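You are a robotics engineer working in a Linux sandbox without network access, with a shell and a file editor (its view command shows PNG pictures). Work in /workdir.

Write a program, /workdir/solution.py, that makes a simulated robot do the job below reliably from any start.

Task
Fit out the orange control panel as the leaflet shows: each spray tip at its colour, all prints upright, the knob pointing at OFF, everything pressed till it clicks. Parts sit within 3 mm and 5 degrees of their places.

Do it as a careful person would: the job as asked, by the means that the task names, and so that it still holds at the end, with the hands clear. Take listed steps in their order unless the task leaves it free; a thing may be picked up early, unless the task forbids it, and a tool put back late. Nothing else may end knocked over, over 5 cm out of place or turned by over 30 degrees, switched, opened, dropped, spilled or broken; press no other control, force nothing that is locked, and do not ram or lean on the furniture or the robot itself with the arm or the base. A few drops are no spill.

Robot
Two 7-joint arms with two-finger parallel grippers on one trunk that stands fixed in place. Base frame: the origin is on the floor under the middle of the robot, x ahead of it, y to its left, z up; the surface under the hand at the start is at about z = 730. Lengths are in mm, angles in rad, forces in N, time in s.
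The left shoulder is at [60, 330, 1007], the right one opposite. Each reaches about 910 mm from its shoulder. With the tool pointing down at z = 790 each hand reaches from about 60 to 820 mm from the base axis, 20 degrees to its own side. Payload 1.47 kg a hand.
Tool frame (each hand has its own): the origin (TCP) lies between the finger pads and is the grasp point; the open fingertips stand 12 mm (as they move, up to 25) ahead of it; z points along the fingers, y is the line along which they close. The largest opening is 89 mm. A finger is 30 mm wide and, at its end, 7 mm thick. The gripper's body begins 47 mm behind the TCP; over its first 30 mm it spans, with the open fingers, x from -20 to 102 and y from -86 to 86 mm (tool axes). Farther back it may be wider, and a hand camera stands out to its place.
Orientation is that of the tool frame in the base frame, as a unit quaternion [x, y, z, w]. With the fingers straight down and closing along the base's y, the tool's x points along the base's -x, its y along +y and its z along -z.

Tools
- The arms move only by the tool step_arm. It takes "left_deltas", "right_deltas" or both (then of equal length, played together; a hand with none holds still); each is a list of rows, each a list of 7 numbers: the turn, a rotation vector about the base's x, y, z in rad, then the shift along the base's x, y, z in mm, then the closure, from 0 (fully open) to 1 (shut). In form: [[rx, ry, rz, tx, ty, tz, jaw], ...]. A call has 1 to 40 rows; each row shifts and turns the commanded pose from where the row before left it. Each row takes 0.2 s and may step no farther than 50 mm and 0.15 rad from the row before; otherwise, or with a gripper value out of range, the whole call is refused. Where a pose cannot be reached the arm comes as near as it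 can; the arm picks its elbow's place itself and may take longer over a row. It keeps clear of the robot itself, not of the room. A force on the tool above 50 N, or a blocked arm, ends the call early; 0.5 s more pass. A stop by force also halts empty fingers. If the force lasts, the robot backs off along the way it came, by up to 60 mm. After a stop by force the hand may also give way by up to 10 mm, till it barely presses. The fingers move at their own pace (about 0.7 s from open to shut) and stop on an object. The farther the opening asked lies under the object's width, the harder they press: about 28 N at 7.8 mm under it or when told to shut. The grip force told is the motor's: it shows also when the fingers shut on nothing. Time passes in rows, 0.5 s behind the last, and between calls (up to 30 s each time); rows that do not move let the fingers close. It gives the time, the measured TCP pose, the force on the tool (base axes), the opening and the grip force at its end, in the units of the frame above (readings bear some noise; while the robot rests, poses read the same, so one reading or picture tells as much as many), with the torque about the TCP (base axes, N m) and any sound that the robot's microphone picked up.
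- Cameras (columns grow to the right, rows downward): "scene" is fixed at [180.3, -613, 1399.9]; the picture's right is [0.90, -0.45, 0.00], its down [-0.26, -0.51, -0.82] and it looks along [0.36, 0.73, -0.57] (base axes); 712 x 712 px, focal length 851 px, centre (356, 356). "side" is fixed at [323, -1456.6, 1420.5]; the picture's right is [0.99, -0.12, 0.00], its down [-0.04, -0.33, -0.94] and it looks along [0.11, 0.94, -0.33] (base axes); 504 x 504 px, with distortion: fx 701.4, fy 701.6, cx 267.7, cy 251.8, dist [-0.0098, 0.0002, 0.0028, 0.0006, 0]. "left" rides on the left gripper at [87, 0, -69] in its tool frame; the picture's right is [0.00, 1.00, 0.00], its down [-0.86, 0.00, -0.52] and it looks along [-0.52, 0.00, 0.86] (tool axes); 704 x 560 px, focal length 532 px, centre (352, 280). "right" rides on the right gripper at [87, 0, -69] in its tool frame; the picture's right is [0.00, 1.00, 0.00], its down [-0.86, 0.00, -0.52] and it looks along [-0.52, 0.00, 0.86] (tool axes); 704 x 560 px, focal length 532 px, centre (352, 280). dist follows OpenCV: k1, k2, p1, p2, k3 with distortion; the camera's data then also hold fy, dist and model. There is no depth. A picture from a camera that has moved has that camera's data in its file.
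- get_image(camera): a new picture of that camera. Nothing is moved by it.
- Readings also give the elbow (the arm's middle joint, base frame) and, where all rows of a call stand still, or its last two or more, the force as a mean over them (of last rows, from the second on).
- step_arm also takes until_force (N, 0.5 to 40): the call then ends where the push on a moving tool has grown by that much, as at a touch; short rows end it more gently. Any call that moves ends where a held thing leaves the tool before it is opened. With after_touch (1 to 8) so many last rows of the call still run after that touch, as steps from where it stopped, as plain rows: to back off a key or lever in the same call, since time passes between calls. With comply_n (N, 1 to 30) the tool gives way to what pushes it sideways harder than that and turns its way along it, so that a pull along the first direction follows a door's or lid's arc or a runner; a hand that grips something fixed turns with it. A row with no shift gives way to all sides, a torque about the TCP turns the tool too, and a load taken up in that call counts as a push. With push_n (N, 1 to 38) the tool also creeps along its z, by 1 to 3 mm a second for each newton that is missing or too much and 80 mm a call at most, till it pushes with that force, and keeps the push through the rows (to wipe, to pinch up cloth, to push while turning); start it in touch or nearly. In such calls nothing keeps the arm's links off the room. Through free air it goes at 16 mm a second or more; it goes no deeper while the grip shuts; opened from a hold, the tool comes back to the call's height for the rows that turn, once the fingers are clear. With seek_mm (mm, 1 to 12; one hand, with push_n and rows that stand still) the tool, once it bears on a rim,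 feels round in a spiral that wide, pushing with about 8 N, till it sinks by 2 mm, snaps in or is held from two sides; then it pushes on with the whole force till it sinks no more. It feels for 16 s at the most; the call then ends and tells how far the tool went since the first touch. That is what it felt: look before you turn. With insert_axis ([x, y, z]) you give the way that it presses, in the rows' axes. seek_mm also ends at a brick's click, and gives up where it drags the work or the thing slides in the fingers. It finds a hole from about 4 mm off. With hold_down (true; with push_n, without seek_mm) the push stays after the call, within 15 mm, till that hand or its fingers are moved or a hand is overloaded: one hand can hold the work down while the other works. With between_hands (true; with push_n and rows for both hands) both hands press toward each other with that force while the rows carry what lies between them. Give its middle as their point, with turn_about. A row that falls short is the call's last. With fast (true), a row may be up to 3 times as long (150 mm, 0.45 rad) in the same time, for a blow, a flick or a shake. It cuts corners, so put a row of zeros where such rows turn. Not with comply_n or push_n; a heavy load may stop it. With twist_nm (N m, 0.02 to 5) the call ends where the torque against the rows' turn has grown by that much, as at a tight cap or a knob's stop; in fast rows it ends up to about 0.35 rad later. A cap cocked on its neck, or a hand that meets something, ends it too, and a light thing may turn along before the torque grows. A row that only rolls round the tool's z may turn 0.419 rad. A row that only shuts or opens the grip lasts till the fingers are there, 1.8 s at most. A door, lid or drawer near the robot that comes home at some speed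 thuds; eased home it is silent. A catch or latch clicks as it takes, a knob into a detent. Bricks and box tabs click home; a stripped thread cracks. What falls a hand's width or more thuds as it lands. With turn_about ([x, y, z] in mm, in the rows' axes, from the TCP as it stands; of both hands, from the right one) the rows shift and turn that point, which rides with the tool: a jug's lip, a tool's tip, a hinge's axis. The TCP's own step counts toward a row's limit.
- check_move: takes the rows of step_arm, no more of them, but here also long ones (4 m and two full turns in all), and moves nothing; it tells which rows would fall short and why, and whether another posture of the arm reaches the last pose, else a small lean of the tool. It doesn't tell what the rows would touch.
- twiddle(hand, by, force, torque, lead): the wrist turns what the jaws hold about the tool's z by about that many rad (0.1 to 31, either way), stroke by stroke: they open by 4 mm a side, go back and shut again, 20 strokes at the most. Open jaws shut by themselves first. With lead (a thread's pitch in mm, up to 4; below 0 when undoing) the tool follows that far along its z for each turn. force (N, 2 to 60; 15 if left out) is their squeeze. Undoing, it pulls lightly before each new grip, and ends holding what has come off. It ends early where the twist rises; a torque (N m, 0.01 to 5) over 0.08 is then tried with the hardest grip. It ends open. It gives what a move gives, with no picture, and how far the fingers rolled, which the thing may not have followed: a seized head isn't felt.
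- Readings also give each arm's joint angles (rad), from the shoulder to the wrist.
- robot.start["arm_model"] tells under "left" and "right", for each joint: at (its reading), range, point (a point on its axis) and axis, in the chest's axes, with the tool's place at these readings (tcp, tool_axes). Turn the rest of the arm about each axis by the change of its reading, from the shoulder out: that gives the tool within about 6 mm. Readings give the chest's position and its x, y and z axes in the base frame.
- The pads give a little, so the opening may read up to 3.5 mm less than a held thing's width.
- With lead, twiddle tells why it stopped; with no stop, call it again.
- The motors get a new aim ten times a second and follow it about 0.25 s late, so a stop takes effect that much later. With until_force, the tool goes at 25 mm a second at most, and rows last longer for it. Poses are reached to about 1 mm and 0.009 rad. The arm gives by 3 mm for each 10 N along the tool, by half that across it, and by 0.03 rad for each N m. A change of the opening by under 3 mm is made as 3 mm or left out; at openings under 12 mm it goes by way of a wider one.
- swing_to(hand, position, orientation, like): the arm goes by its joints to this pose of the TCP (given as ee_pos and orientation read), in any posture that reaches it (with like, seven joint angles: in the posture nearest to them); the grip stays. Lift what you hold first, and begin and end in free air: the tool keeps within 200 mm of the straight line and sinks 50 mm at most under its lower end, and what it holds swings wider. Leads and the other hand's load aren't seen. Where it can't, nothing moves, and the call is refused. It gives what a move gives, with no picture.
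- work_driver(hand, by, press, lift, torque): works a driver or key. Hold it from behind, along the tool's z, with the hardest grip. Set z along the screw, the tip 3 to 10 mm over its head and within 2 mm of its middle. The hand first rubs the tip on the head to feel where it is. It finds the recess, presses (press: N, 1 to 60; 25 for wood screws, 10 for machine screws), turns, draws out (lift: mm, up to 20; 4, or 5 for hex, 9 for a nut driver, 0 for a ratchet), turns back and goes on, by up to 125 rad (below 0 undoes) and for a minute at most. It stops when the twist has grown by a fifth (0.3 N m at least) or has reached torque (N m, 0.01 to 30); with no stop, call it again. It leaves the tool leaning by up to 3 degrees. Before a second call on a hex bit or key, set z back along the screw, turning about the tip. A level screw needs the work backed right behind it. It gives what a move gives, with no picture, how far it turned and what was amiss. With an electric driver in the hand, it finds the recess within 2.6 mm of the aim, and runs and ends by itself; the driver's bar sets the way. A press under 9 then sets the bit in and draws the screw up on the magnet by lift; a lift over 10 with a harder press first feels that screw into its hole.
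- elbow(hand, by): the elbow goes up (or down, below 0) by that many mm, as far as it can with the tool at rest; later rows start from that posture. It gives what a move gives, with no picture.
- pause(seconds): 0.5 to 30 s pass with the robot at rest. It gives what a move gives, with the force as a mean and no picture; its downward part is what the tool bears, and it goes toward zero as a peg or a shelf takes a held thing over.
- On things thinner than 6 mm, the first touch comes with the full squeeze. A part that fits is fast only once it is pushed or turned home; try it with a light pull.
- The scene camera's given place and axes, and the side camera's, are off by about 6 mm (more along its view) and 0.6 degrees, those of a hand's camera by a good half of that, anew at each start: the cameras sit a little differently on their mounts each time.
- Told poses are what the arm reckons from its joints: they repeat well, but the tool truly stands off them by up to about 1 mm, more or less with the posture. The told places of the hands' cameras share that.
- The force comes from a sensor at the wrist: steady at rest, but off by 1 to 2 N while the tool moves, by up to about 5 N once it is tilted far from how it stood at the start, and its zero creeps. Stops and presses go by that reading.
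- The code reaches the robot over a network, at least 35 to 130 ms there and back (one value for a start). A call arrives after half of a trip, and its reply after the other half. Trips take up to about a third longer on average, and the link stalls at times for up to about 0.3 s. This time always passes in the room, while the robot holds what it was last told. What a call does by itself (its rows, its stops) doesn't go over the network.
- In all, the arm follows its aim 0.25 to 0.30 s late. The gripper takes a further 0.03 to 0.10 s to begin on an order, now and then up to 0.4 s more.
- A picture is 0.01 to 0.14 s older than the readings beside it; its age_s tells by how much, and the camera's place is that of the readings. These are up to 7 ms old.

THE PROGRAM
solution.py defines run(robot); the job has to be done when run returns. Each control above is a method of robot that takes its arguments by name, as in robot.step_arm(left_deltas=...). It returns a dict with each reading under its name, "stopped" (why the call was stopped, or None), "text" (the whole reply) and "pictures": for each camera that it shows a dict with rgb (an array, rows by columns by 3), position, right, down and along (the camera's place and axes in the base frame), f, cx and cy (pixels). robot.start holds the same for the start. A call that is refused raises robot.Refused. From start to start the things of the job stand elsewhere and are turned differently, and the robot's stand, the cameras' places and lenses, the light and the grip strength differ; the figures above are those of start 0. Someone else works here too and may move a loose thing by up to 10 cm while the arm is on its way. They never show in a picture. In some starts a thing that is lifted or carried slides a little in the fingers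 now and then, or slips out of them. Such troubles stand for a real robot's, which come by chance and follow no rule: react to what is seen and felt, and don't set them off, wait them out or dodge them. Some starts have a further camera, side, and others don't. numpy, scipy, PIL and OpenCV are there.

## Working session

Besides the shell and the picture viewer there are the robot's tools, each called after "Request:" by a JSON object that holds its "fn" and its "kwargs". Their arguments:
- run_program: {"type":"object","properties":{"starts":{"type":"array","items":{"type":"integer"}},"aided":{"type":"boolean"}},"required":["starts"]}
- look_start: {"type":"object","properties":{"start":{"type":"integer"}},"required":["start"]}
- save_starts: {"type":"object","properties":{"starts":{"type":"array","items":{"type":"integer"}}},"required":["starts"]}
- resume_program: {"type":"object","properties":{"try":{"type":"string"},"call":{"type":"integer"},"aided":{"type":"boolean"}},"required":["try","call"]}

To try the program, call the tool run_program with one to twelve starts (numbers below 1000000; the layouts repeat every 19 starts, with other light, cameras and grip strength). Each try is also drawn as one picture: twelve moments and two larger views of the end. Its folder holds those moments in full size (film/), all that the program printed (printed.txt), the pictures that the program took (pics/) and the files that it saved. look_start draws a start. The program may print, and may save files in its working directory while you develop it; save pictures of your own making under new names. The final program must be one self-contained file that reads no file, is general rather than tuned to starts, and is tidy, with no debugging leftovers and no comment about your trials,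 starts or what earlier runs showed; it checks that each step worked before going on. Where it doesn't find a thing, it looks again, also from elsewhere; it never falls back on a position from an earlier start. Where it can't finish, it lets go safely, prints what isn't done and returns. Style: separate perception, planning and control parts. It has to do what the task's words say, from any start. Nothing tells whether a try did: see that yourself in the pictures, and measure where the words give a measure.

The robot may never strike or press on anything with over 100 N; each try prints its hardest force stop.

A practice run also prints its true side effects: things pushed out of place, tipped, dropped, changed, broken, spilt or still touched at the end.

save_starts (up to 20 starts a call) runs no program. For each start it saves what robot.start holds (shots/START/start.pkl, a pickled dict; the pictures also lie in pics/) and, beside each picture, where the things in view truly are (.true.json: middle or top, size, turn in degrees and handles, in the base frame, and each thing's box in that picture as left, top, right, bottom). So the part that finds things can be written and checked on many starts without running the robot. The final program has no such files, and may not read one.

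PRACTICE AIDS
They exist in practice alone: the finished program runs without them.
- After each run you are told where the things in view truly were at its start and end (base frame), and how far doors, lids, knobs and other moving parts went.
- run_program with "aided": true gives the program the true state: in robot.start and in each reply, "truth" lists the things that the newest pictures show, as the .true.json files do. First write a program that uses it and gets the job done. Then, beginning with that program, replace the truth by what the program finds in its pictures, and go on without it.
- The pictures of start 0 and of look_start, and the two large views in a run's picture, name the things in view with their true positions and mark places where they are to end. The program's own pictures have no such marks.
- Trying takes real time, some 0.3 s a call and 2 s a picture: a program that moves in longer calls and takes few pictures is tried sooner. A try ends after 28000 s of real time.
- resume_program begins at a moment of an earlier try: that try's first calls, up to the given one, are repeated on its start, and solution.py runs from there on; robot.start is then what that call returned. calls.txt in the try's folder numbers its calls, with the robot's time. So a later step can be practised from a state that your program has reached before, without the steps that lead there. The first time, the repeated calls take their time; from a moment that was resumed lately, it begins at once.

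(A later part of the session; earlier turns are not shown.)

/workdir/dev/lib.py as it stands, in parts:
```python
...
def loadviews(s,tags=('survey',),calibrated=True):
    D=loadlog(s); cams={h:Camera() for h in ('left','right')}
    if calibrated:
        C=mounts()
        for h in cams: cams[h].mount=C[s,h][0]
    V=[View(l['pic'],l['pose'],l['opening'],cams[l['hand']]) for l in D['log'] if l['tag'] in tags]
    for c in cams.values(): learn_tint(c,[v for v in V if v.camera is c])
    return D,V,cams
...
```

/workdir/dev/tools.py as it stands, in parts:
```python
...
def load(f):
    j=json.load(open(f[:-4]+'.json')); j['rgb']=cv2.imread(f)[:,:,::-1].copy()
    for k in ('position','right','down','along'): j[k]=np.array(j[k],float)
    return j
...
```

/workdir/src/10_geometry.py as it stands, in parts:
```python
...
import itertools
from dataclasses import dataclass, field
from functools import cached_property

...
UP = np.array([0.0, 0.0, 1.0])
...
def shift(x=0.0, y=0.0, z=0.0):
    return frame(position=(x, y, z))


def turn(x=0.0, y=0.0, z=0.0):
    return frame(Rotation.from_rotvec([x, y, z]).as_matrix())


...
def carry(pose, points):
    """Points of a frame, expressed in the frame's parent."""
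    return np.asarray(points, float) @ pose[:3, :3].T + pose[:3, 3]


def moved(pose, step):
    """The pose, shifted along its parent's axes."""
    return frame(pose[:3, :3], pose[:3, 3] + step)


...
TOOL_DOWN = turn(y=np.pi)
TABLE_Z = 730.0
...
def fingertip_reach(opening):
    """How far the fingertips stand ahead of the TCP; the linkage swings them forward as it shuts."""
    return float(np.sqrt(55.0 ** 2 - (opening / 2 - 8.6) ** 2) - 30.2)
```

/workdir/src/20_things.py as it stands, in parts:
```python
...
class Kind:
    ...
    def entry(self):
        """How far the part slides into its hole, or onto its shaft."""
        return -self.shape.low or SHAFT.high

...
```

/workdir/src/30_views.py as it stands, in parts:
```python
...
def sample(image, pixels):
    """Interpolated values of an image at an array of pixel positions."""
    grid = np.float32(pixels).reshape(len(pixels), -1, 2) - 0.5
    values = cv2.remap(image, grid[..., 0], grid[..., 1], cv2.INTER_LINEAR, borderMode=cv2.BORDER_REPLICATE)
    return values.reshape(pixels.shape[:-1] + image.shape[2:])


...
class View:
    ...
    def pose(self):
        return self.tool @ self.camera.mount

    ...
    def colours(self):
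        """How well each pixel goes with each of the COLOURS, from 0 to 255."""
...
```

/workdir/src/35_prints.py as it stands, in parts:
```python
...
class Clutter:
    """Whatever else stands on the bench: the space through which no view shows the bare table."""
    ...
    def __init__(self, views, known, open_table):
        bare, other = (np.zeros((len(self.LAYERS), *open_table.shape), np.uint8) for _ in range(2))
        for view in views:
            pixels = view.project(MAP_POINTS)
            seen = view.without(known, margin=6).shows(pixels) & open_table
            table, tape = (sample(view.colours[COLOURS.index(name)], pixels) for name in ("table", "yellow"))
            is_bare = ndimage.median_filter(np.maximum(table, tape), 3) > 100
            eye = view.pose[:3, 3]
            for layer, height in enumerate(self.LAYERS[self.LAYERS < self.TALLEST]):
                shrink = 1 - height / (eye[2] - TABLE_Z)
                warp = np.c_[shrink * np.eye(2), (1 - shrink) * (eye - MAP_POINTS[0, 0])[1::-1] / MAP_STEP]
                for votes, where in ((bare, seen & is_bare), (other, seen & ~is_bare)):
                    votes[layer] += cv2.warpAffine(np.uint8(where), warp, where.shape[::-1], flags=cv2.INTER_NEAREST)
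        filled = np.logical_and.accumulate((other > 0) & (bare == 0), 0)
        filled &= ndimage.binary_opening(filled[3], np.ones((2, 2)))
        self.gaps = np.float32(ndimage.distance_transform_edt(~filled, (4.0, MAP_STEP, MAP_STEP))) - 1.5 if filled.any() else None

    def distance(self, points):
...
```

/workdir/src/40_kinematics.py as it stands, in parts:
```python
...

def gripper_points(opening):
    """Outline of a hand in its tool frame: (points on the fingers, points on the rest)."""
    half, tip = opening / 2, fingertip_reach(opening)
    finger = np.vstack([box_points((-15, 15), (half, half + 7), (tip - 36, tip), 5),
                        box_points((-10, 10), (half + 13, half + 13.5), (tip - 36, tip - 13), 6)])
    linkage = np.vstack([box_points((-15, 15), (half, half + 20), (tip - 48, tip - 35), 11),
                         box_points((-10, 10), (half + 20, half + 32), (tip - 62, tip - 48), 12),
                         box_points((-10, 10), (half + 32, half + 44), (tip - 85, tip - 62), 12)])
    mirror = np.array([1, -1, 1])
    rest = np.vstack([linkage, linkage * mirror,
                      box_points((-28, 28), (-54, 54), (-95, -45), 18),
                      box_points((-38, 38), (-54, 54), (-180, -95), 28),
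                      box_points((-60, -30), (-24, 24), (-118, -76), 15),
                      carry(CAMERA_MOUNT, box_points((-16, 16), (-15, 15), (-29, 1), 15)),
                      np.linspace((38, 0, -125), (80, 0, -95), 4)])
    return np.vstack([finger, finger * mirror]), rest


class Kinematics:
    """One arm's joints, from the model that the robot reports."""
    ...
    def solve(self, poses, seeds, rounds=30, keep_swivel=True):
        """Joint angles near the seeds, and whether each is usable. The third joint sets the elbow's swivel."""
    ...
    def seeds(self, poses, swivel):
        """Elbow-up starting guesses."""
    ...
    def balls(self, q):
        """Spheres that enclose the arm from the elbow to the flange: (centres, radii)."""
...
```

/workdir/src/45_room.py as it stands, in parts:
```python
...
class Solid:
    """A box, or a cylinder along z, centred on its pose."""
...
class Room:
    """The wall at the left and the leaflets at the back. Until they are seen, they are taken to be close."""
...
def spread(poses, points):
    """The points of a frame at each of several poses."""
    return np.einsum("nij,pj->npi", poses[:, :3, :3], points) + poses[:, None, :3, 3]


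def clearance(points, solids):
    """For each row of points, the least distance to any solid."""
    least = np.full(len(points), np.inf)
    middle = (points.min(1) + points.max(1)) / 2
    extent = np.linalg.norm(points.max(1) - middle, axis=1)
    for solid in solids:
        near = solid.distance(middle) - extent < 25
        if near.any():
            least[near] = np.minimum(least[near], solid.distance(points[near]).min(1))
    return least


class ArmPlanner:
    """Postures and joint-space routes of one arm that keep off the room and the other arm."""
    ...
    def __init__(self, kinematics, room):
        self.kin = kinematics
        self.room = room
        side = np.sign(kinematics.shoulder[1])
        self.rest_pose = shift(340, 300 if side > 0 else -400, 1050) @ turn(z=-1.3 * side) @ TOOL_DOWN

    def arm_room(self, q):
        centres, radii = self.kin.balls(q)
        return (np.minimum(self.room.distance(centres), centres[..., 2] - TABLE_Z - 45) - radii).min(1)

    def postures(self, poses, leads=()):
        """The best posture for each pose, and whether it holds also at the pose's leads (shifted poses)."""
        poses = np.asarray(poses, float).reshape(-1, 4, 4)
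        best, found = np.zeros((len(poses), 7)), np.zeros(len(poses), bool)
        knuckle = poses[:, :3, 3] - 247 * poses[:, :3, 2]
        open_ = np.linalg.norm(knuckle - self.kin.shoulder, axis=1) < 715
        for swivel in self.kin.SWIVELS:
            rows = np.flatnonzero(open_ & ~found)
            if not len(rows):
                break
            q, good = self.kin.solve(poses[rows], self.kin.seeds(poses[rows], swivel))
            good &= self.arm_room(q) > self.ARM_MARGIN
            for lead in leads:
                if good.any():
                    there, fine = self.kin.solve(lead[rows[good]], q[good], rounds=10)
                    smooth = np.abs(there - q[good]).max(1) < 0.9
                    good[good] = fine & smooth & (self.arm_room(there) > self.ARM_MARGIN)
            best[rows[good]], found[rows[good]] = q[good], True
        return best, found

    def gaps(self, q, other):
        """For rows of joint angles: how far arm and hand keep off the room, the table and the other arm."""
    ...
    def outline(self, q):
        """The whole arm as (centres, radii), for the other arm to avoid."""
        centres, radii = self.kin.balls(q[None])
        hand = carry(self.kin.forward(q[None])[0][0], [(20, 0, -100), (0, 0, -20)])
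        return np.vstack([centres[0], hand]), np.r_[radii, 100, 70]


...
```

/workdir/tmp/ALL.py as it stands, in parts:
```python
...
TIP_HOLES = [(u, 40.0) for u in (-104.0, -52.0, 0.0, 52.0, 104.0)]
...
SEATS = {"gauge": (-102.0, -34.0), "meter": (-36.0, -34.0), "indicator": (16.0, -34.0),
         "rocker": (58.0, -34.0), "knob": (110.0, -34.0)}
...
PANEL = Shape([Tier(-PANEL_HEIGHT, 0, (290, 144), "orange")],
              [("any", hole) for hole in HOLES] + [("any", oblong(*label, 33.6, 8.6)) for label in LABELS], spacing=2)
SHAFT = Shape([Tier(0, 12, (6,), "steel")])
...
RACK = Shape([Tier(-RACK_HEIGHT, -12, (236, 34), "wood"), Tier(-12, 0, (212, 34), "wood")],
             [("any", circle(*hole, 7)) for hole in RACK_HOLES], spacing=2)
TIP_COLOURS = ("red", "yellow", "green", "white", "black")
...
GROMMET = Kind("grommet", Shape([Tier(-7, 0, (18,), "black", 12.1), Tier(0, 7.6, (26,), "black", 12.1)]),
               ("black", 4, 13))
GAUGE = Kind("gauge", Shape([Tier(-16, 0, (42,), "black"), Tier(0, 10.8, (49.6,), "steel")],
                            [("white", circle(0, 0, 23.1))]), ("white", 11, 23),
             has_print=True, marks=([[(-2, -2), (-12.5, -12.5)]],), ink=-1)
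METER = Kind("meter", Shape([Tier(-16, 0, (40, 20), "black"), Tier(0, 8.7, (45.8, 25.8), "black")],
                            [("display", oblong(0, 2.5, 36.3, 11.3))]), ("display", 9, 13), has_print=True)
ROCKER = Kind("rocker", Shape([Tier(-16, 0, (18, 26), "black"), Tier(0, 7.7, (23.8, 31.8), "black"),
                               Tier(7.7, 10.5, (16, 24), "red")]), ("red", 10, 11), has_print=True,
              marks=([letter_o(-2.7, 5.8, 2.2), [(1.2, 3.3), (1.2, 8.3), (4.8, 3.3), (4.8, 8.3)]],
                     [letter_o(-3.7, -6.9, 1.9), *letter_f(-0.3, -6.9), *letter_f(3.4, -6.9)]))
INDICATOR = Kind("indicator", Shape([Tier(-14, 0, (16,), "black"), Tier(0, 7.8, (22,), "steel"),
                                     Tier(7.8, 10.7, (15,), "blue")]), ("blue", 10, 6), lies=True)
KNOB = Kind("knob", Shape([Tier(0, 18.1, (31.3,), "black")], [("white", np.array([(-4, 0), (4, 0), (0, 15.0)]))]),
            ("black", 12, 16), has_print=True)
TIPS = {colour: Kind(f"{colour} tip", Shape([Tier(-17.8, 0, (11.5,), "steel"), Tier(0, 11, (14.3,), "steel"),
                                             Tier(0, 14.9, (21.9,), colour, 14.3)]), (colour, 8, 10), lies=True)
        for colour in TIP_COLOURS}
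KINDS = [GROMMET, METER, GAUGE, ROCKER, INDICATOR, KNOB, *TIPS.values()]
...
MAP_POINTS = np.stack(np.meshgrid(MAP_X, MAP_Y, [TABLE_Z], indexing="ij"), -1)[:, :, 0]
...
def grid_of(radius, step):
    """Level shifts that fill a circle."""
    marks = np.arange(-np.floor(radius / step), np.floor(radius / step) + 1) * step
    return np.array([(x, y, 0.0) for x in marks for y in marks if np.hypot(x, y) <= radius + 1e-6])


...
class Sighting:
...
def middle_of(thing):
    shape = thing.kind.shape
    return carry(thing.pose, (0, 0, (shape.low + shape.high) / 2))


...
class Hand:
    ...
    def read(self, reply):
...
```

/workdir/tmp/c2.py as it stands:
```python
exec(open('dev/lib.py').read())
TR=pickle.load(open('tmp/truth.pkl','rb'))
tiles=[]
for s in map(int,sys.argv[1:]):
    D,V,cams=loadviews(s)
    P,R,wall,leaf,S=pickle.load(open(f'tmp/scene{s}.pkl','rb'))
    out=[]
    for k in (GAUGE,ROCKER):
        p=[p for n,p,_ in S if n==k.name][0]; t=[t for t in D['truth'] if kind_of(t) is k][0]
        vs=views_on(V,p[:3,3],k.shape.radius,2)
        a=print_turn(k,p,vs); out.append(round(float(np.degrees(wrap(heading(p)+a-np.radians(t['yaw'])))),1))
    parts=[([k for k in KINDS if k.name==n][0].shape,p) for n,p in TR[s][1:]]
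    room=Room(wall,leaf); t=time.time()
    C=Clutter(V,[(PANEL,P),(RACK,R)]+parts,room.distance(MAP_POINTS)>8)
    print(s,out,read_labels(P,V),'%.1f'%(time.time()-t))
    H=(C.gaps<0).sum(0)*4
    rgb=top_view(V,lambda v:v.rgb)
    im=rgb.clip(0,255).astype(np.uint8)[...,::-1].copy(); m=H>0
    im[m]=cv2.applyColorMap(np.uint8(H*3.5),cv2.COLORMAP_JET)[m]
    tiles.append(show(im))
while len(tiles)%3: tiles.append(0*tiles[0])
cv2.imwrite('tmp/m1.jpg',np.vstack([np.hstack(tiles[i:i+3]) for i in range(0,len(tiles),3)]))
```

View /workdir/tmp/m1.jpg

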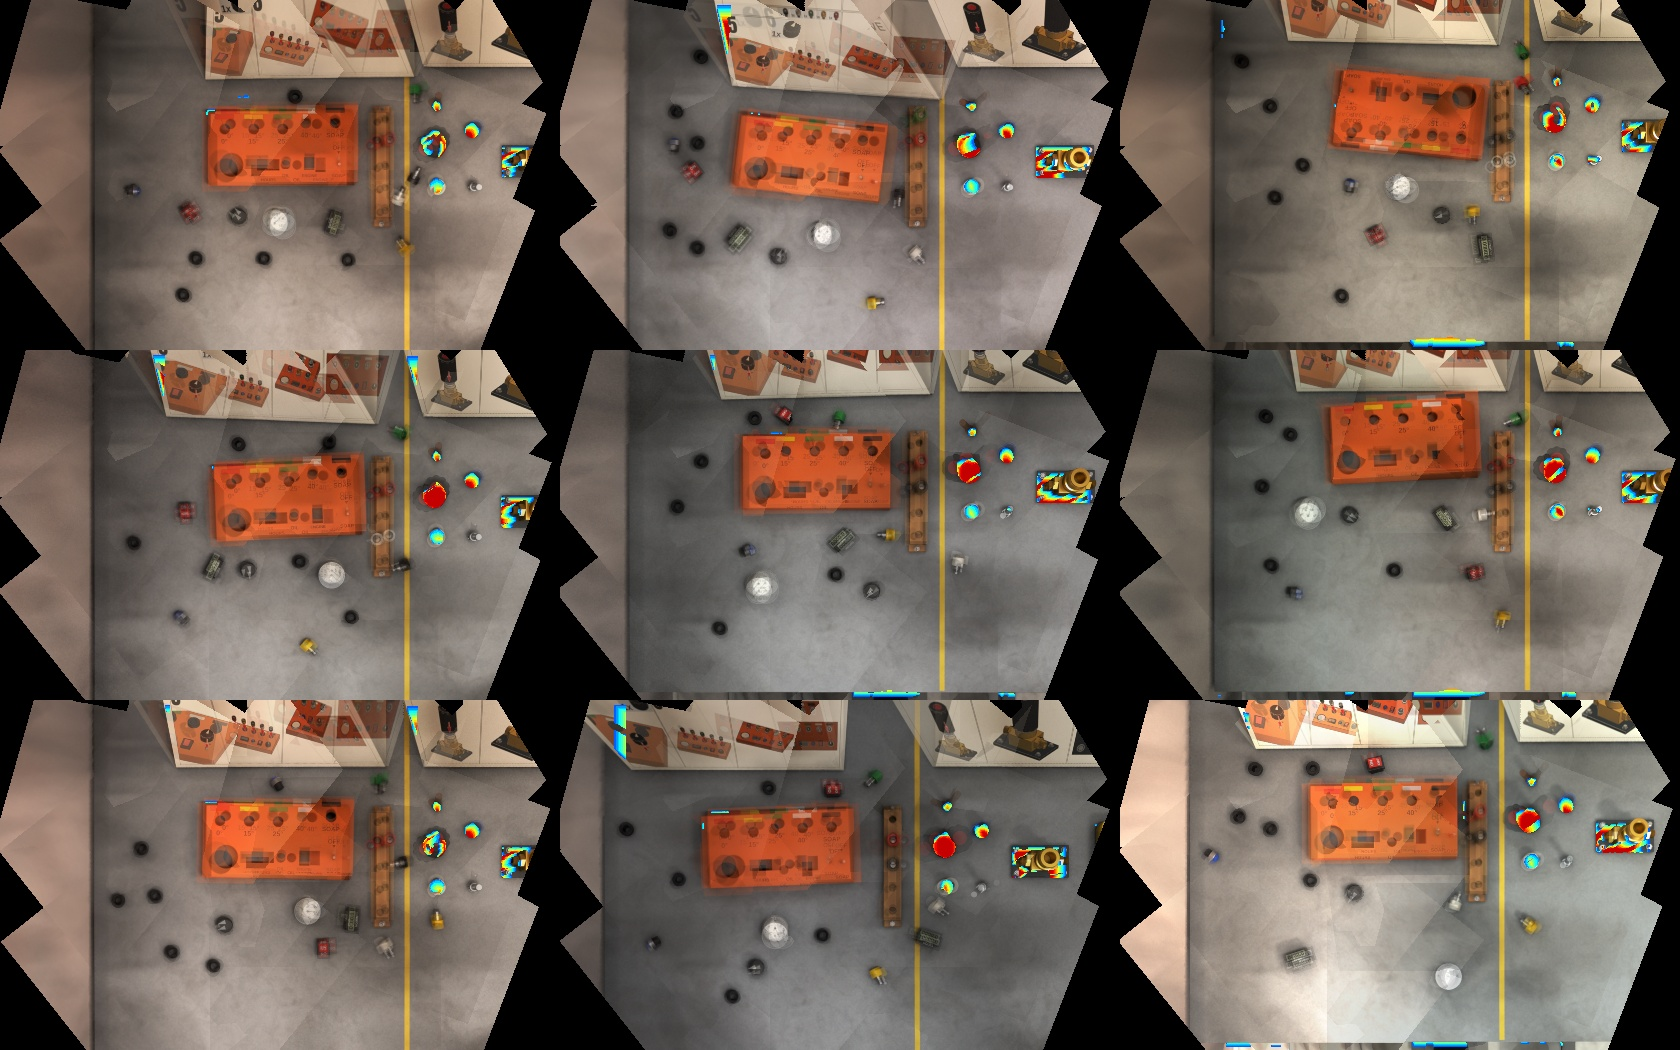

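```bash
cd /workdir && python3 - <<'E'
p='src/35_prints.py'; s=open(p).read()
old=s[s.index("            table, tape = (sample"):s.index("            eye = view.pose[:3, 3]")]
new='''            table, tape = (sample(view.colours[COLOURS.index(name)], pixels) > 100 for name in ("table", "yellow"))
            is_bare = (table & (np.abs(sample(view.lightness, pixels)) < 0.22)) | ndimage.binary_dilation(tape)
            is_bare = ndimage.binary_opening(is_bare | ~seen, iterations=2, border_value=1)
'''
s=s.replace(old,new)
s=s.replace('''        filled &= ndimage.binary_opening(filled[3], np.ones((2, 2)))
        self.gaps = np.float32(ndimage.distance_transform_edt(~filled, (4.0, MAP_STEP, MAP_STEP))) - 1.5 if filled.any() else None
''','''        filled &= ndimage.binary_opening(filled[3] & (other[0] > 1), np.ones((3, 3)))
        filled[0, 0, 0] = True
        self.gaps = np.float32(ndimage.distance_transform_edt(~filled, (4.0, MAP_STEP, MAP_STEP))) - 1
''')
open(p,'w').write(s)
E
python3 tmp/c2.py 0 1 6 8 9 13 15 16 18
```

```text
0 [6.6, -0.5] ['red', 'yellow', 'green', 'white', 'black'] 3.6
1 [1.4, 0.2] ['red', 'yellow', 'green', 'white', 'black'] 3.3
6 [-0.5, 0.7] ['red', 'yellow', 'green', 'white', 'black'] 3.5
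8 [56.0, -0.7] ['red', 'yellow', 'green', 'white', 'black'] 3.6
9 [-0.2, -0.3] ['red', 'yellow', 'green', 'white', 'black'] 3.5
13 [1.6, 0.7] ['red', 'yellow', 'green', 'white', 'black'] 3.5
15 [-0.4, 0.5] ['red', 'yellow', 'green', 'white', 'black'] 3.6
16 [2.8, 1.4] ['red', 'yellow', 'green', 'white', 'black'] 3.6
18 [3.6, 0.7] ['red', 'yellow', 'green', 'white', 'black'] 3.4
```

View /workdir/tmp/m1.jpg

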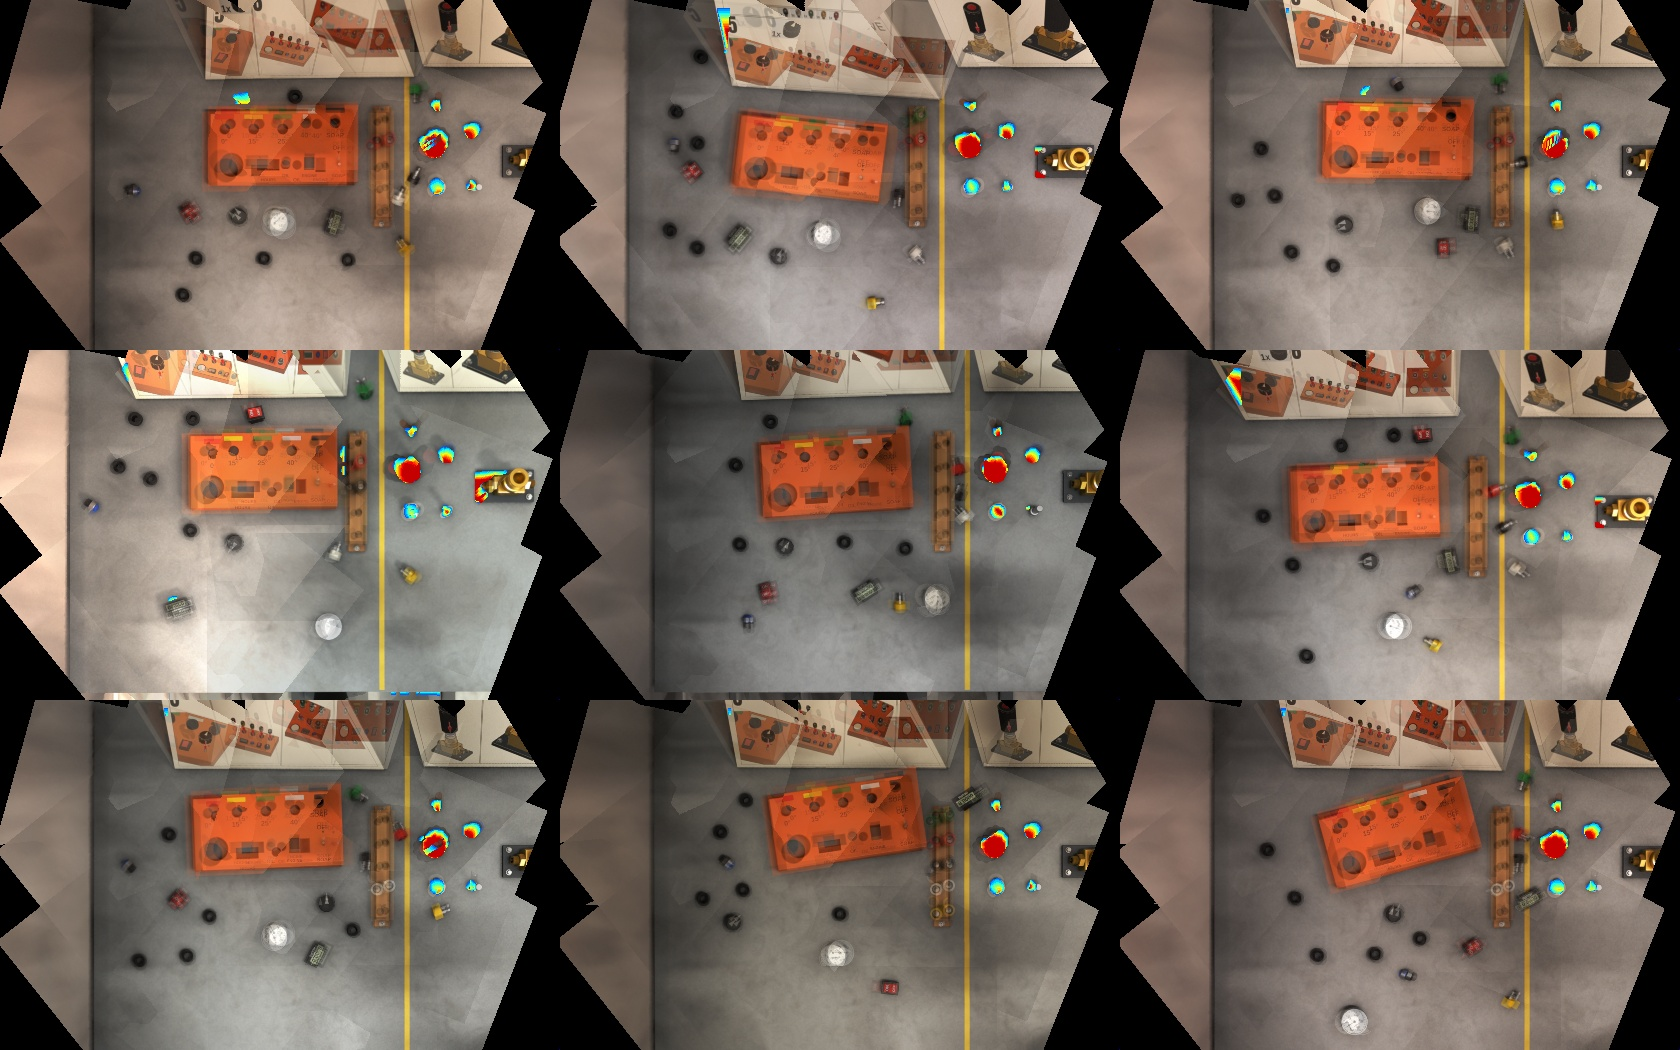

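```bash
cd /workdir && python3 - <<'E'
p='src/35_prints.py'; s=open(p).read()
s=s.replace('''        filled = np.logical_and.accumulate((other > 0) & (bare == 0), 0)
        filled &= ndimage.binary_opening(filled[3] & (other[0] > 1), np.ones((3, 3)))
''','''        filled = np.logical_and.accumulate(other > 4 * bare, 0)
        filled &= ndimage.binary_opening(filled[3], np.ones((3, 3)))
        filled |= ndimage.binary_closing(filled, np.ones((1, 9, 9)))
''')
open(p,'w').write(s)
E
cat > src/47_grasps.py <<'E'
@dataclass(eq=False)
class Grasp:
    """A way to put the fingers to a part: the tool's pose in the part's frame, and the opening there."""
    pose: np.ndarray
    width: float
    cost: float = 0.0
    gaps: tuple = (5.0, 2.5)


def pinch(pitch, width, span, floors, cost, slide=0.0):
    """The grasp at a pitch whose pads cover most of the part's axis over the span, or None if it is too slight.

    `floors` are the surfaces that the fingertips keep off, each as (direction, distance from the part's origin).
    """
    tool = turn(y=np.radians(pitch)) @ TOOL_DOWN
    across, along = tool[:3, 0], tool[:3, 2]
    tips = grid_of(30, 0.5)[:, [0, 2, 1]]
    for direction, distance in floors:
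        tips = tips[tips @ direction + 15 * abs(across @ direction) <= distance - 0.8]
    line = np.linspace(*span, 12)[:, None] * UP - tips[:, None]
    aside, depth = line @ across, -line @ along
    covered = (np.minimum(15 - np.abs(aside), depth - 2).clip(0, 3) / 3).mean(1) * (span[1] - span[0])
    best = np.argmax(np.minimum(covered, 9) - 0.08 * np.abs(aside.mean(1) - slide) - 0.1 * np.abs(depth.mean(1) - 7.5))
    if covered[best] < 2.5:
        return None
    return Grasp(moved(tool, tips[best] - fingertip_reach(width) * along), width, cost + 1.5 / covered[best])


@cache
def grasps_of(kind):
    """Grasps on the part's head: from above, for turning it over, from the side, from below, and end to end."""
    shape, head = kind.shape, kind.shape.head
    top = (UP, shape.high)
    grasps = []
    for k in range(1 if head.is_round else 4):
        width, breadth = head.width[(k + 1) % len(head.width)], head.width[k % len(head.width)]
        level, tilted, turning = ((-UP, min(-shape.low, depth)) for depth in (2.0, 0.4 * kind.entry, 11.0))
        families = [(0, [level], 0.0, slide) for slide in (0, -8, 8)]
        families += [(pitch, [tilted], 0.05, 0) for pitch in (12, -12, 24, -24, 36, -33, 48)]
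        families += [(180 + pitch, [top], 0.0, 0) for pitch in (0, 20, -20)]
        for sign in (1, -1):
            side = (np.array([-sign, 0, 0]), breadth / 2)
            families += [(sign * pitch, [side, turning], 0.2, 0) for pitch in (35, 45, 55)]
            families += [(sign * pitch, [side, top], 0.2, 0) for pitch in (125, 135, 145)]
            families += [(sign * pitch, [side], 0.0, slide) for pitch in (90, 70, 110) for slide in (0, -8, 8)]
        for pitch, floors, cost, slide in families:
            grasp = pinch(pitch, width, (head.low, head.high), floors, cost + 0.02 * abs(slide), slide)
            if grasp:
                grasps.append(replace(grasp, pose=turn(z=k * np.pi / 2) @ grasp.pose))
    if head.is_round:
        length = shape.high - shape.low
        for sign, slide in itertools.product((1, -1), (0, -7, 7)):
            tool = turn(y=-np.pi / 2) @ turn(z=sign * np.pi / 2) @ TOOL_DOWN
            pose = shift(z=shape.low + length / 2) @ tool @ shift(slide, 0, 6.5 - fingertip_reach(length))
            grasps.append(Grasp(pose, length, 0.7 + 0.02 * abs(slide), (4.0, 2.5)))
    return grasps


@cache
def presses_of(kind):
    """Ways to set the fingertips on a part's head: flat, or with their lower edge. They straddle a bore or a paddle."""
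    head = kind.shape.head
    raised = kind is ROCKER
    height = head.high if raised else kind.shape.high
    presses = []
    for k, pitch in itertools.product(range(1 if head.is_round else 4), (0, 12, -12, 24, -24, 36, -33, 48)):
        opening = kind.shape.tiers[-1].width[(k + 1) % 2] + 3.0 if raised else 9.0 if head.bore and pitch else 0.0
        edge = shift(15 * np.sign(pitch), 0, -fingertip_reach(opening))
        pose = turn(z=k * np.pi / 2) @ shift(z=height + 0.5) @ turn(y=np.radians(pitch)) @ TOOL_DOWN @ edge
        presses.append(Grasp(pose, opening, 0.2 * (pitch != 0), (0.0,)))
    return presses


def solids_of(shape, pose):
    return [Solid(pose @ shift(z=(tier.low + tier.high) / 2),
                  (tier.width[0] / 2, tier.width[-1] / 2, (tier.high - tier.low) / 2), tier.is_round)
            for tier in shape.tiers]


@dataclass
class Hold:
    """A hand at a part: its grasp, the tool's pose, the arm's posture high over that, and the opening to come with."""
    hand: str
    grasp: Grasp
    spin: float
    tool: np.ndarray
    posture: np.ndarray
    opening: float
    cost: float


@dataclass
class Transfer:
    """A part is taken with one hold and left at a pose with another."""
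    take: Hold
    leave: Hold
    pose: np.ndarray
    cost: float


class PartPlanner:
    """Finds how a part gets to its seat, by way of free places on the table where one grasp can't do it."""

    LIFT = 110.0
    SPINS = np.radians(np.arange(0, 360, 15))

    def __init__(self, arms, bench, part=None):
        self.arms, self.bench = arms, bench
        self.solids = bench.solids(but=part)

    def candidates(self, kind, pose, grasps):
        spins = self.SPINS if kind.shape.head.is_round else [0.0]
        for grasp in grasps:
            tools = np.array([pose @ turn(z=spin) @ grasp.pose for spin in spins])
            usable = (tools[:, 2, 2] < -np.cos(1.06)) & (np.abs(tools[:, 2, 1]) < 0.2)
            if usable.any():
                tools = tools[usable]
                low = spread(tools, gripper_points(grasp.width)[0])[..., 2].min(1)
                rise = (TABLE_Z + 0.7 - low).clip(0)
                tools[:, 2, 3] += rise
                yield grasp, np.array(spins)[usable][rise < 3], tools[rise < 3]

    def room_for(self, tools, opening):
        """The cost of the tight spots round the hand at each pose; inf where it doesn't fit."""
        fingers, rest = (spread(tools, points) for points in gripper_points(opening))
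        solids = [*self.solids, self.bench.room, self.bench.clutter]
        tight, beside = (clearance(fingers + rise * UP, solids) for rise in (1.4, 5.0))
        around = np.minimum(clearance(rest, solids), rest[..., 2].min(1) - TABLE_Z)
        cost = 0.6 * (1 - beside / 5).clip(0) + 0.5 * (1 - around / 20).clip(0)
        return np.where((tight > 1.2) & (around > 5), cost, np.inf)

    def holds(self, kind, pose, grasps=None, tilt_cost=0.3):
        """Every way for a hand to be at a part that has this pose."""
        fitting = []
        for grasp, spins, tools in self.candidates(kind, pose, grasps or grasps_of(kind)):
            if len(tools):
                costs = np.array([self.room_for(tools, grasp.width + 2 * gap) + 0.15 * (grasp.gaps[0] - gap)
                                  for gap in grasp.gaps])
                tilts = np.arccos(-tools[:, 2, 2].clip(-1, 1)) * np.where(tools[:, 2, 0] < 0, 1.4, 1.0)
                fitting += [(grasp, spin, tool, grasp.width + 2 * grasp.gaps[column.argmin()], column.min() + tilt_cost * tilt ** 2)
                            for spin, tool, column, tilt in zip(spins, tools, costs.T, tilts) if np.isfinite(column.min())]
        if not fitting:
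            return []
        tools = np.array([entry[2] for entry in fitting])
        high, middle = (np.array([moved(tool, share * self.LIFT * UP) for tool in tools]) for share in (1, 0.5))
        holds = []
        for name, arm in self.arms.items():
            postures, found = arm.postures(high, leads=[middle, tools])
            strain = arm.strain(postures)
            holds += [Hold(name, grasp, spin, tool, postures[i], opening, cost + strain[i])
                      for i, (grasp, spin, tool, opening, cost) in enumerate(fitting) if found[i]]
        return holds

    @staticmethod
    def best_transfer(kind, takes, leaves, pose):
        """The cheapest pair of holds with one hand and one grasp; a print also keeps its turn in the hand."""
        def key(hold):
            return hold.hand, hold.grasp, hold.spin * kind.has_print
        cheapest = {key(hold): hold for hold in sorted(leaves, key=lambda hold: -hold.cost)}
        transfers = [Transfer(take, cheapest[key(take)], pose, 1 + take.grasp.cost + take.cost + cheapest[key(take)].cost)
                     for take in takes if key(take) in cheapest]
        return min(transfers, key=lambda transfer: transfer.cost, default=None)

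    def free_places(self, count=2):
        """Clear spots on the table in front, where both hands reach well."""
        spots = np.array([(x, y, TABLE_Z) for x in range(320, 530, 15) for y in range(-140, 330, 15)], float)
        room = clearance(spots[:, None] + 10 * UP, [*self.solids, self.bench.clutter], within=100)
        merit = np.minimum(room, 70) - 0.08 * np.linalg.norm(spots[:, :2] - (420, 60), axis=1)
        places = []
        for _ in range(count):
            places.append(spots[merit.argmax()])
            merit[np.linalg.norm(spots - places[-1], axis=1) < 90] = -np.inf
        return places

    def stopovers(self, kind, pose):
        """Poses on the table at which the part may be taken anew."""
        upright = pose[2, 2] > 0.7
        rests = [(kind.standing, 6 if kind.has_print else 1)] + [(rest, 8) for rest in kind.lying if not upright]
        return [moved(turn(z=yaw) @ rest, spot) for spot in self.free_places() for rest, turns in rests
                for yaw in np.arange(turns) * 2 * np.pi / turns]

    def route(self, kind, pose, at_seat, seat):
        """The cheapest chain of transfers from the pose to the seat, where the holds `at_seat` fit; None if none."""
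        stops = self.stopovers(kind, pose)
        holds_at = cache(lambda k: self.holds(kind, stops[k] if k >= 0 else pose))
        best, best_cost = None, np.inf
        frontier, visited = [(0.0, -1, [])], set()
        while frontier:
            frontier.sort(key=lambda entry: entry[0])
            cost, here, chain = frontier.pop(0)
            if here in visited or cost + 1.3 >= best_cost:
                continue
            visited.add(here)
            if not kind.has_print or (stops[here] if chain else pose)[2, 2] > 0.9:
                last = self.best_transfer(kind, holds_at(here), at_seat, seat)
                if last and cost + last.cost < best_cost:
                    best, best_cost = chain + [last], cost + last.cost
            if cost + 2.6 < best_cost and holds_at(here):
                for k in set(range(len(stops))) - visited:
                    step = self.best_transfer(kind, holds_at(here), holds_at(k), stops[k])
                    if step:
                        frontier.append((cost + step.cost, k, chain + [step]))
        return best


E
cat > src/38_bench.py <<'E'
@dataclass(eq=False)
class Seat:
    """A part's place on the panel: its pose there, whether the part is in it, and whether it has clicked."""
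    kind: Kind
    local: np.ndarray
    filled: bool = False
    home: bool = False


def leaflet_steps(label_colours):
    """The seats, in the leaflet's steps."""
    def seats(*kinds):
        return [Seat(kind, shift(*SEATS[kind.name])) for kind in kinds]
    return [[Seat(GROMMET, shift(*hole)) for hole in TIP_HOLES], seats(METER, GAUGE), seats(ROCKER, INDICATOR), seats(KNOB),
            [Seat(TIPS[colour], shift(*hole, GROMMET.shape.high)) for colour, hole in zip(label_colours, TIP_HOLES)]]


@dataclass
class Bench:
    """What is known of the bench."""
    room: object
    panel: np.ndarray = None
    rack: np.ndarray = None
    clutter: Clutter = None
    loose: list = field(default_factory=list)
    seats: list = field(default_factory=list)

    def fitted_panel(self, but=None):
        """The panel with what is on it, as (shape, pose in its frame)."""
        pieces = [(seat.kind.shape, seat.local) for seat in self.seats if seat.filled and seat is not but]
        bare_shaft = not any(shape is KNOB.shape for shape, _ in pieces)
        return [(PANEL, np.eye(4)), *pieces] + [(SHAFT, shift(*SEATS["knob"]))] * bare_shaft

    def things(self, but=None):
        """Everything known but one part or seat, as (shape, pose)."""
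        things = [(shape, self.panel @ local) for shape, local in self.fitted_panel(but)]
        things += [(RACK, self.rack)] * (self.rack is not None)
        return things + [(part.kind.shape, part.pose) for part in self.loose if part is not but]

    def solids(self, but=None):
        return [solid for thing in self.things(but) for solid in solids_of(*thing)]


E
python3 - <<'E'
p='/workdir/src/10_geometry.py'; s=open(p).read()
s=s.replace("import dataclass, field","import dataclass, field, replace").replace("import cached_property","import cache, cached_property")
open(p,'w').write(s)
p='/workdir/src/40_kinematics.py'; s=open(p).read()
s=s.replace("def gripper_points","@cache\ndef gripper_points")
open(p,'w').write(s)
p='/workdir/src/45_room.py'; s=open(p).read()
s=s.replace('''def clearance(points, solids):
    """For each row of points, the least distance to any solid."""
    least = np.full(len(points), np.inf)
    middle = (points.min(1) + points.max(1)) / 2
    extent = np.linalg.norm(points.max(1) - middle, axis=1)
    for solid in solids:
        near = solid.distance(middle) - extent < 25
        if near.any():
            least[near] = np.minimum(least[near], solid.distance(points[near]).min(1))
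    return least
''','''def clearance(points, solids, within=20.0):
    """For each row of points, the least distance to any solid, up to `within`."""
    least = np.full(points.shape[:2], float(within))
    low = points[..., 2] < TABLE_Z + Clutter.TALLEST + within
    for solid in solids:
        near = ... if isinstance(solid, Room) else low
        least[near] = np.minimum(least[near], solid.distance(points[near]))
    return least.min(1)
''')
s=s.replace('''        self.rest_pose = shift(340, 300 if side > 0 else -400, 1050) @ turn(z=-1.3 * side) @ TOOL_DOWN

    def arm_room(self, q):
        centres, radii = self.kin.balls(q)
        return (np.minimum(self.room.distance(centres), centres[..., 2] - TABLE_Z - 45) - radii).min(1)
''','''        self.rest_pose = shift(340, 300 if side > 0 else -400, 1050) @ turn(z=-1.3 * side) @ TOOL_DOWN
        self.rest_posture = self.kin.solve(self.rest_pose[None], self.kin.seeds(self.rest_pose[None], 0.0))[0][0]
        self.parked_arm = None

    def arm_room(self, q):
        centres, radii = self.kin.balls(q)
        return (np.minimum(self.room.distance(centres), centres[..., 2] - TABLE_Z - 45) - radii).min(1)

    def strain(self, q):
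        """A cost for postures that are swivelled, stretched or close to the room."""
        return 0.15 * np.abs(q[:, 2]) + 0.3 * (1.0 - q[:, 3]).clip(0) + 0.3 * (1 - self.arm_room(q) / 50).clip(0)
''')
s=s.replace('''            good &= self.arm_room(q) > self.ARM_MARGIN
''','''            good &= self.arm_room(q) > self.ARM_MARGIN
            if self.parked_arm and good.any():
                good[good] = (self.gaps(q[good], self.parked_arm)[:, 3:] > self.WANTED_GAPS[3:]).all(1)
''')
open(p,'w').write(s)
E
cat >> dev/lib.py <<'E'
KN={k.name:k for k in KINDS}
def loadbench(s):
    f=f'/workdir/tmp/bench{s}.pkl'
    P,R,wall,leaf,S=pickle.load(open(f'/workdir/tmp/scene{s}.pkl','rb'))
    TR=pickle.load(open('/workdir/tmp/truth.pkl','rb'))
    b=Bench(Room(wall,leaf),P,R)
    for n,p in TR[s][1:]:
        c=[Sighting(KN[n],q,sc) for m,q,sc in S if m==n and np.linalg.norm(middle_of(Sighting(KN[n],q,0))-middle_of(Sighting(KN[n],p,0)))<7]
        x=c[0] if c else Sighting(KN[n],p,0)
        if KN[n].has_print: x.pose=p
        b.loose.append(x)
    b.clutter=Clutter.__new__(Clutter)
    if not os.path.exists(f):
        D,V,cams=loadviews(s,('survey','panel'))
        pickle.dump(np.float16(Clutter(V,b.things(),(b.room.distance(MAP_POINTS)>8)&(MAP_POINTS[...,0]>250)).gaps),open(f,'wb'))
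    b.clutter.gaps=np.float32(pickle.load(open(f,'rb')))
    st=pickle.load(open(f'/workdir/shots/{s}/start.pkl','rb'))
    arms={h:ArmPlanner(Kinematics(st['arm_model'][h],np.array(st['chest position'],float)),b.room) for h in ('left','right')}
    for a,o in (('left','right'),('right','left')): arms[a].parked_arm=arms[o].outline(arms[o].rest_posture)
    return b,arms
def pitch_of(g):
    z=g.pose[:3,2]
    if abs(g.pose[2,1])>.9: return 'E'
    return int(round(np.degrees(np.arctan2(g.pose[2,0],-g.pose[2,2]))))
E
cat > tmp/c3.py <<'E'
exec(open('dev/lib.py').read())
for k in (GROMMET,INDICATOR,TIPS['red'],KNOB,ROCKER):
    G=grasps_of(k); print(k.name,len(G),[(pitch_of(g),*carry(g.pose,(0,0,fingertip_reach(g.width)))[[0,2]].round(1).tolist(),round(g.cost,2).__float__()) for g in G[:19]])
E
python3 tmp/c3.py
cat > tmp/c4.py <<'E'
exec(open('dev/lib.py').read())
for s in map(int,sys.argv[1:]):
    b,arms=loadbench(s); steps=leaflet_steps(TIP_COLOURS); b.seats=sum(steps,[]); t=time.time(); out=[]
    for step in steps:
        todo=list(step)
        while todo:
            for seat in todo:
                k=seat.kind; goal=b.panel@seat.local
                at=PartPlanner(arms,b).holds(k,moved(goal,0.4*k.entry*UP),tilt_cost=0.8); best=None
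                for part in [p for p in b.loose if p.kind is k]:
                    r=PartPlanner(arms,b,part).route(k,part.pose,at,goal)
                    if r: best=r,part; break
                if best: break
            if not best: out.append('FAIL '+str([(x.kind.name,) for x in todo])+f' at={len(at)}'); break
            r,part=best; b.loose.remove(part); seat.filled=True; todo.remove(seat)
            pr=PartPlanner(arms,b,seat).holds(k,goal,presses_of(k)); pr=min(pr,key=lambda h:h.cost+h.grasp.cost,default=None)
            out.append(k.name[:3]+':'+'>'.join(f'{x.take.hand[0]}{pitch_of(x.take.grasp)}' for x in r)+'(%.1f)'%sum(x.cost for x in r)+('' if pr and pitch_of(pr.grasp)==0 else f'p{pitch_of(pr.grasp) if pr else "NONE"}'))
    print(s,' '.join(out),'%.0fs'%(time.time()-t),flush=True)
E
python3 tmp/c4.py 0
```

```text
grommet 37 [(0, 0.0, -1.0, 0.3), (0, -8.0, -1.0, 0.46), (0, 8.0, -1.0, 0.46), (12, -13.0, 1.5, 0.34), (-12, 13.0, 1.5, 0.34), (24, -13.0, 4.5, 0.35), (-24, 13.0, 4.5, 0.35), (36, -13.0, 7.0, 0.33), (-33, 13.0, 6.5, 0.34), (48, -11.5, 9.5, 0.32), (180, 0.0, 6.5, 0.49), (-160, 13.0, 1.5, 0.58), (160, -13.0, 1.5, 0.58), (90, -7.5, 4.0, 0.2), (90, -7.5, 12.0, 0.36), (90, -7.5, -4.0, 0.36), (70, -7.0, 1.0, 0.2), (70, -7.0, 4.5, 0.36), (70, -4.5, -6.0, 0.36)]
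indicator 39 [(0, 0.0, -1.0, 0.29), (0, -8.0, -1.0, 0.45), (0, 8.0, -1.0, 0.45), (12, -11.0, -1.5, 0.25), (-12, 11.0, -1.5, 0.25), (24, -13.0, 1.5, 0.25), (-24, 13.0, 1.5, 0.25), (36, -12.5, 4.5, 0.25), (-33, 13.0, 3.5, 0.25), (48, -11.5, 6.5, 0.25), (180, 0.0, 9.5, 0.26), (-160, 13.0, 4.5, 0.28), (160, -13.0, 4.5, 0.28), (35, 2.5, -1.5, 0.65), (90, -7.5, 4.0, 0.19), (90, -7.5, 12.0, 0.35), (90, -7.5, -4.0, 0.35), (70, -5.0, -1.0, 0.19), (70, -5.0, -1.0, 0.35)]
red tip 43 [(0, 0.0, 0.0, 0.14), (0, -8.0, 0.0, 0.3), (0, 8.0, 0.0, 0.3), (12, -1.5, 0.0, 0.18), (-12, 1.5, 0.0, 0.18), (24, -3.0, 0.5, 0.18), (-24, 3.0, 0.5, 0.18), (36, -4.0, 2.5, 0.19), (-33, 3.5, 2.0, 0.19), (48, -7.5, 5.0, 0.17), (180, 0.0, 14.0, 0.15), (-160, 12.5, 8.5, 0.16), (160, -12.5, 8.5, 0.16), (35, 2.5, -1.5, 0.35), (45, 0.5, 0.5, 0.37), (55, -1.5, 2.5, 0.38), (90, -7.5, 7.5, 0.1), (90, -7.5, 15.5, 0.28), (90, -7.5, -0.5, 0.28)]
knob 49 [(0, 0.0, 1.5, 0.12), (0, -8.0, 1.5, 0.28), (0, 8.0, 1.5, 0.28), (12, -1.0, 4.0, 0.19), (-12, 1.0, 4.0, 0.19), (24, -4.0, 7.0, 0.22), (-24, 4.0, 7.0, 0.22), (36, -7.5, 10.0, 0.21), (-33, 6.5, 9.0, 0.21), (48, -12.5, 12.0, 0.17), (180, 0.0, 16.5, 0.12), (-160, 2.0, 12.0, 0.17), (160, -2.0, 12.0, 0.17), (35, -2.5, 9.5, 0.44), (45, -4.0, 11.5, 0.45), (55, -6.0, 13.5, 0.41), (125, -6.0, 5.0, 0.4), (135, -4.0, 6.5, 0.45), (145, -2.5, 8.5, 0.44)]
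rocker 140 [(0, 0.0, -1.0, 0.29), (0, -8.0, -1.0, 0.45), (0, 8.0, -1.0, 0.45), (12, -8.5, -2.0, 0.26), (-12, 8.5, -2.0, 0.26), (24, -13.0, 1.0, 0.25), (-24, 13.0, 1.0, 0.25), (36, -12.5, 3.5, 0.25), (-33, 12.5, 3.0, 0.25), (48, -12.0, 6.0, 0.25), (180, 0.0, 9.5, 0.26), (-160, 13.0, 4.5, 0.28), (160, -13.0, 4.5, 0.28), (35, 1.5, -1.5, 0.59), (90, -7.5, 4.0, 0.19), (90, -7.5, 12.0, 0.35), (90, -7.5, -4.0, 0.35), (70, -5.5, 0.5, 0.19), (70, -5.5, 0.5, 0.35)]
0 gro:l0(1.3) gro:l0(1.5) gro:l-12(1.5) gro:l0(1.4) gro:l-12(1.6) met:l0(1.2) gau:l0(1.2) roc:l12(1.4) ind:l-35>l0(3.6) kno:l0(1.1) red:l12(1.2) yel:l-35(2.2) gre:rE>r-35(4.0) bla:r-35(2.5) whi:lE>r-35(4.4) 111s
```

```bash
cd /workdir && python3 - <<'E'
import cv2,numpy as np
a=[cv2.imread(f'runs/004_start0/pics/{n}') for n in ('016_left.png','127_left.png')]
a=[(255*(x/255.)**0.6).astype(np.uint8) for x in a]
cv2.imwrite('tmp/m1.jpg',np.hstack(a))
E
```

```text
(no output)
```

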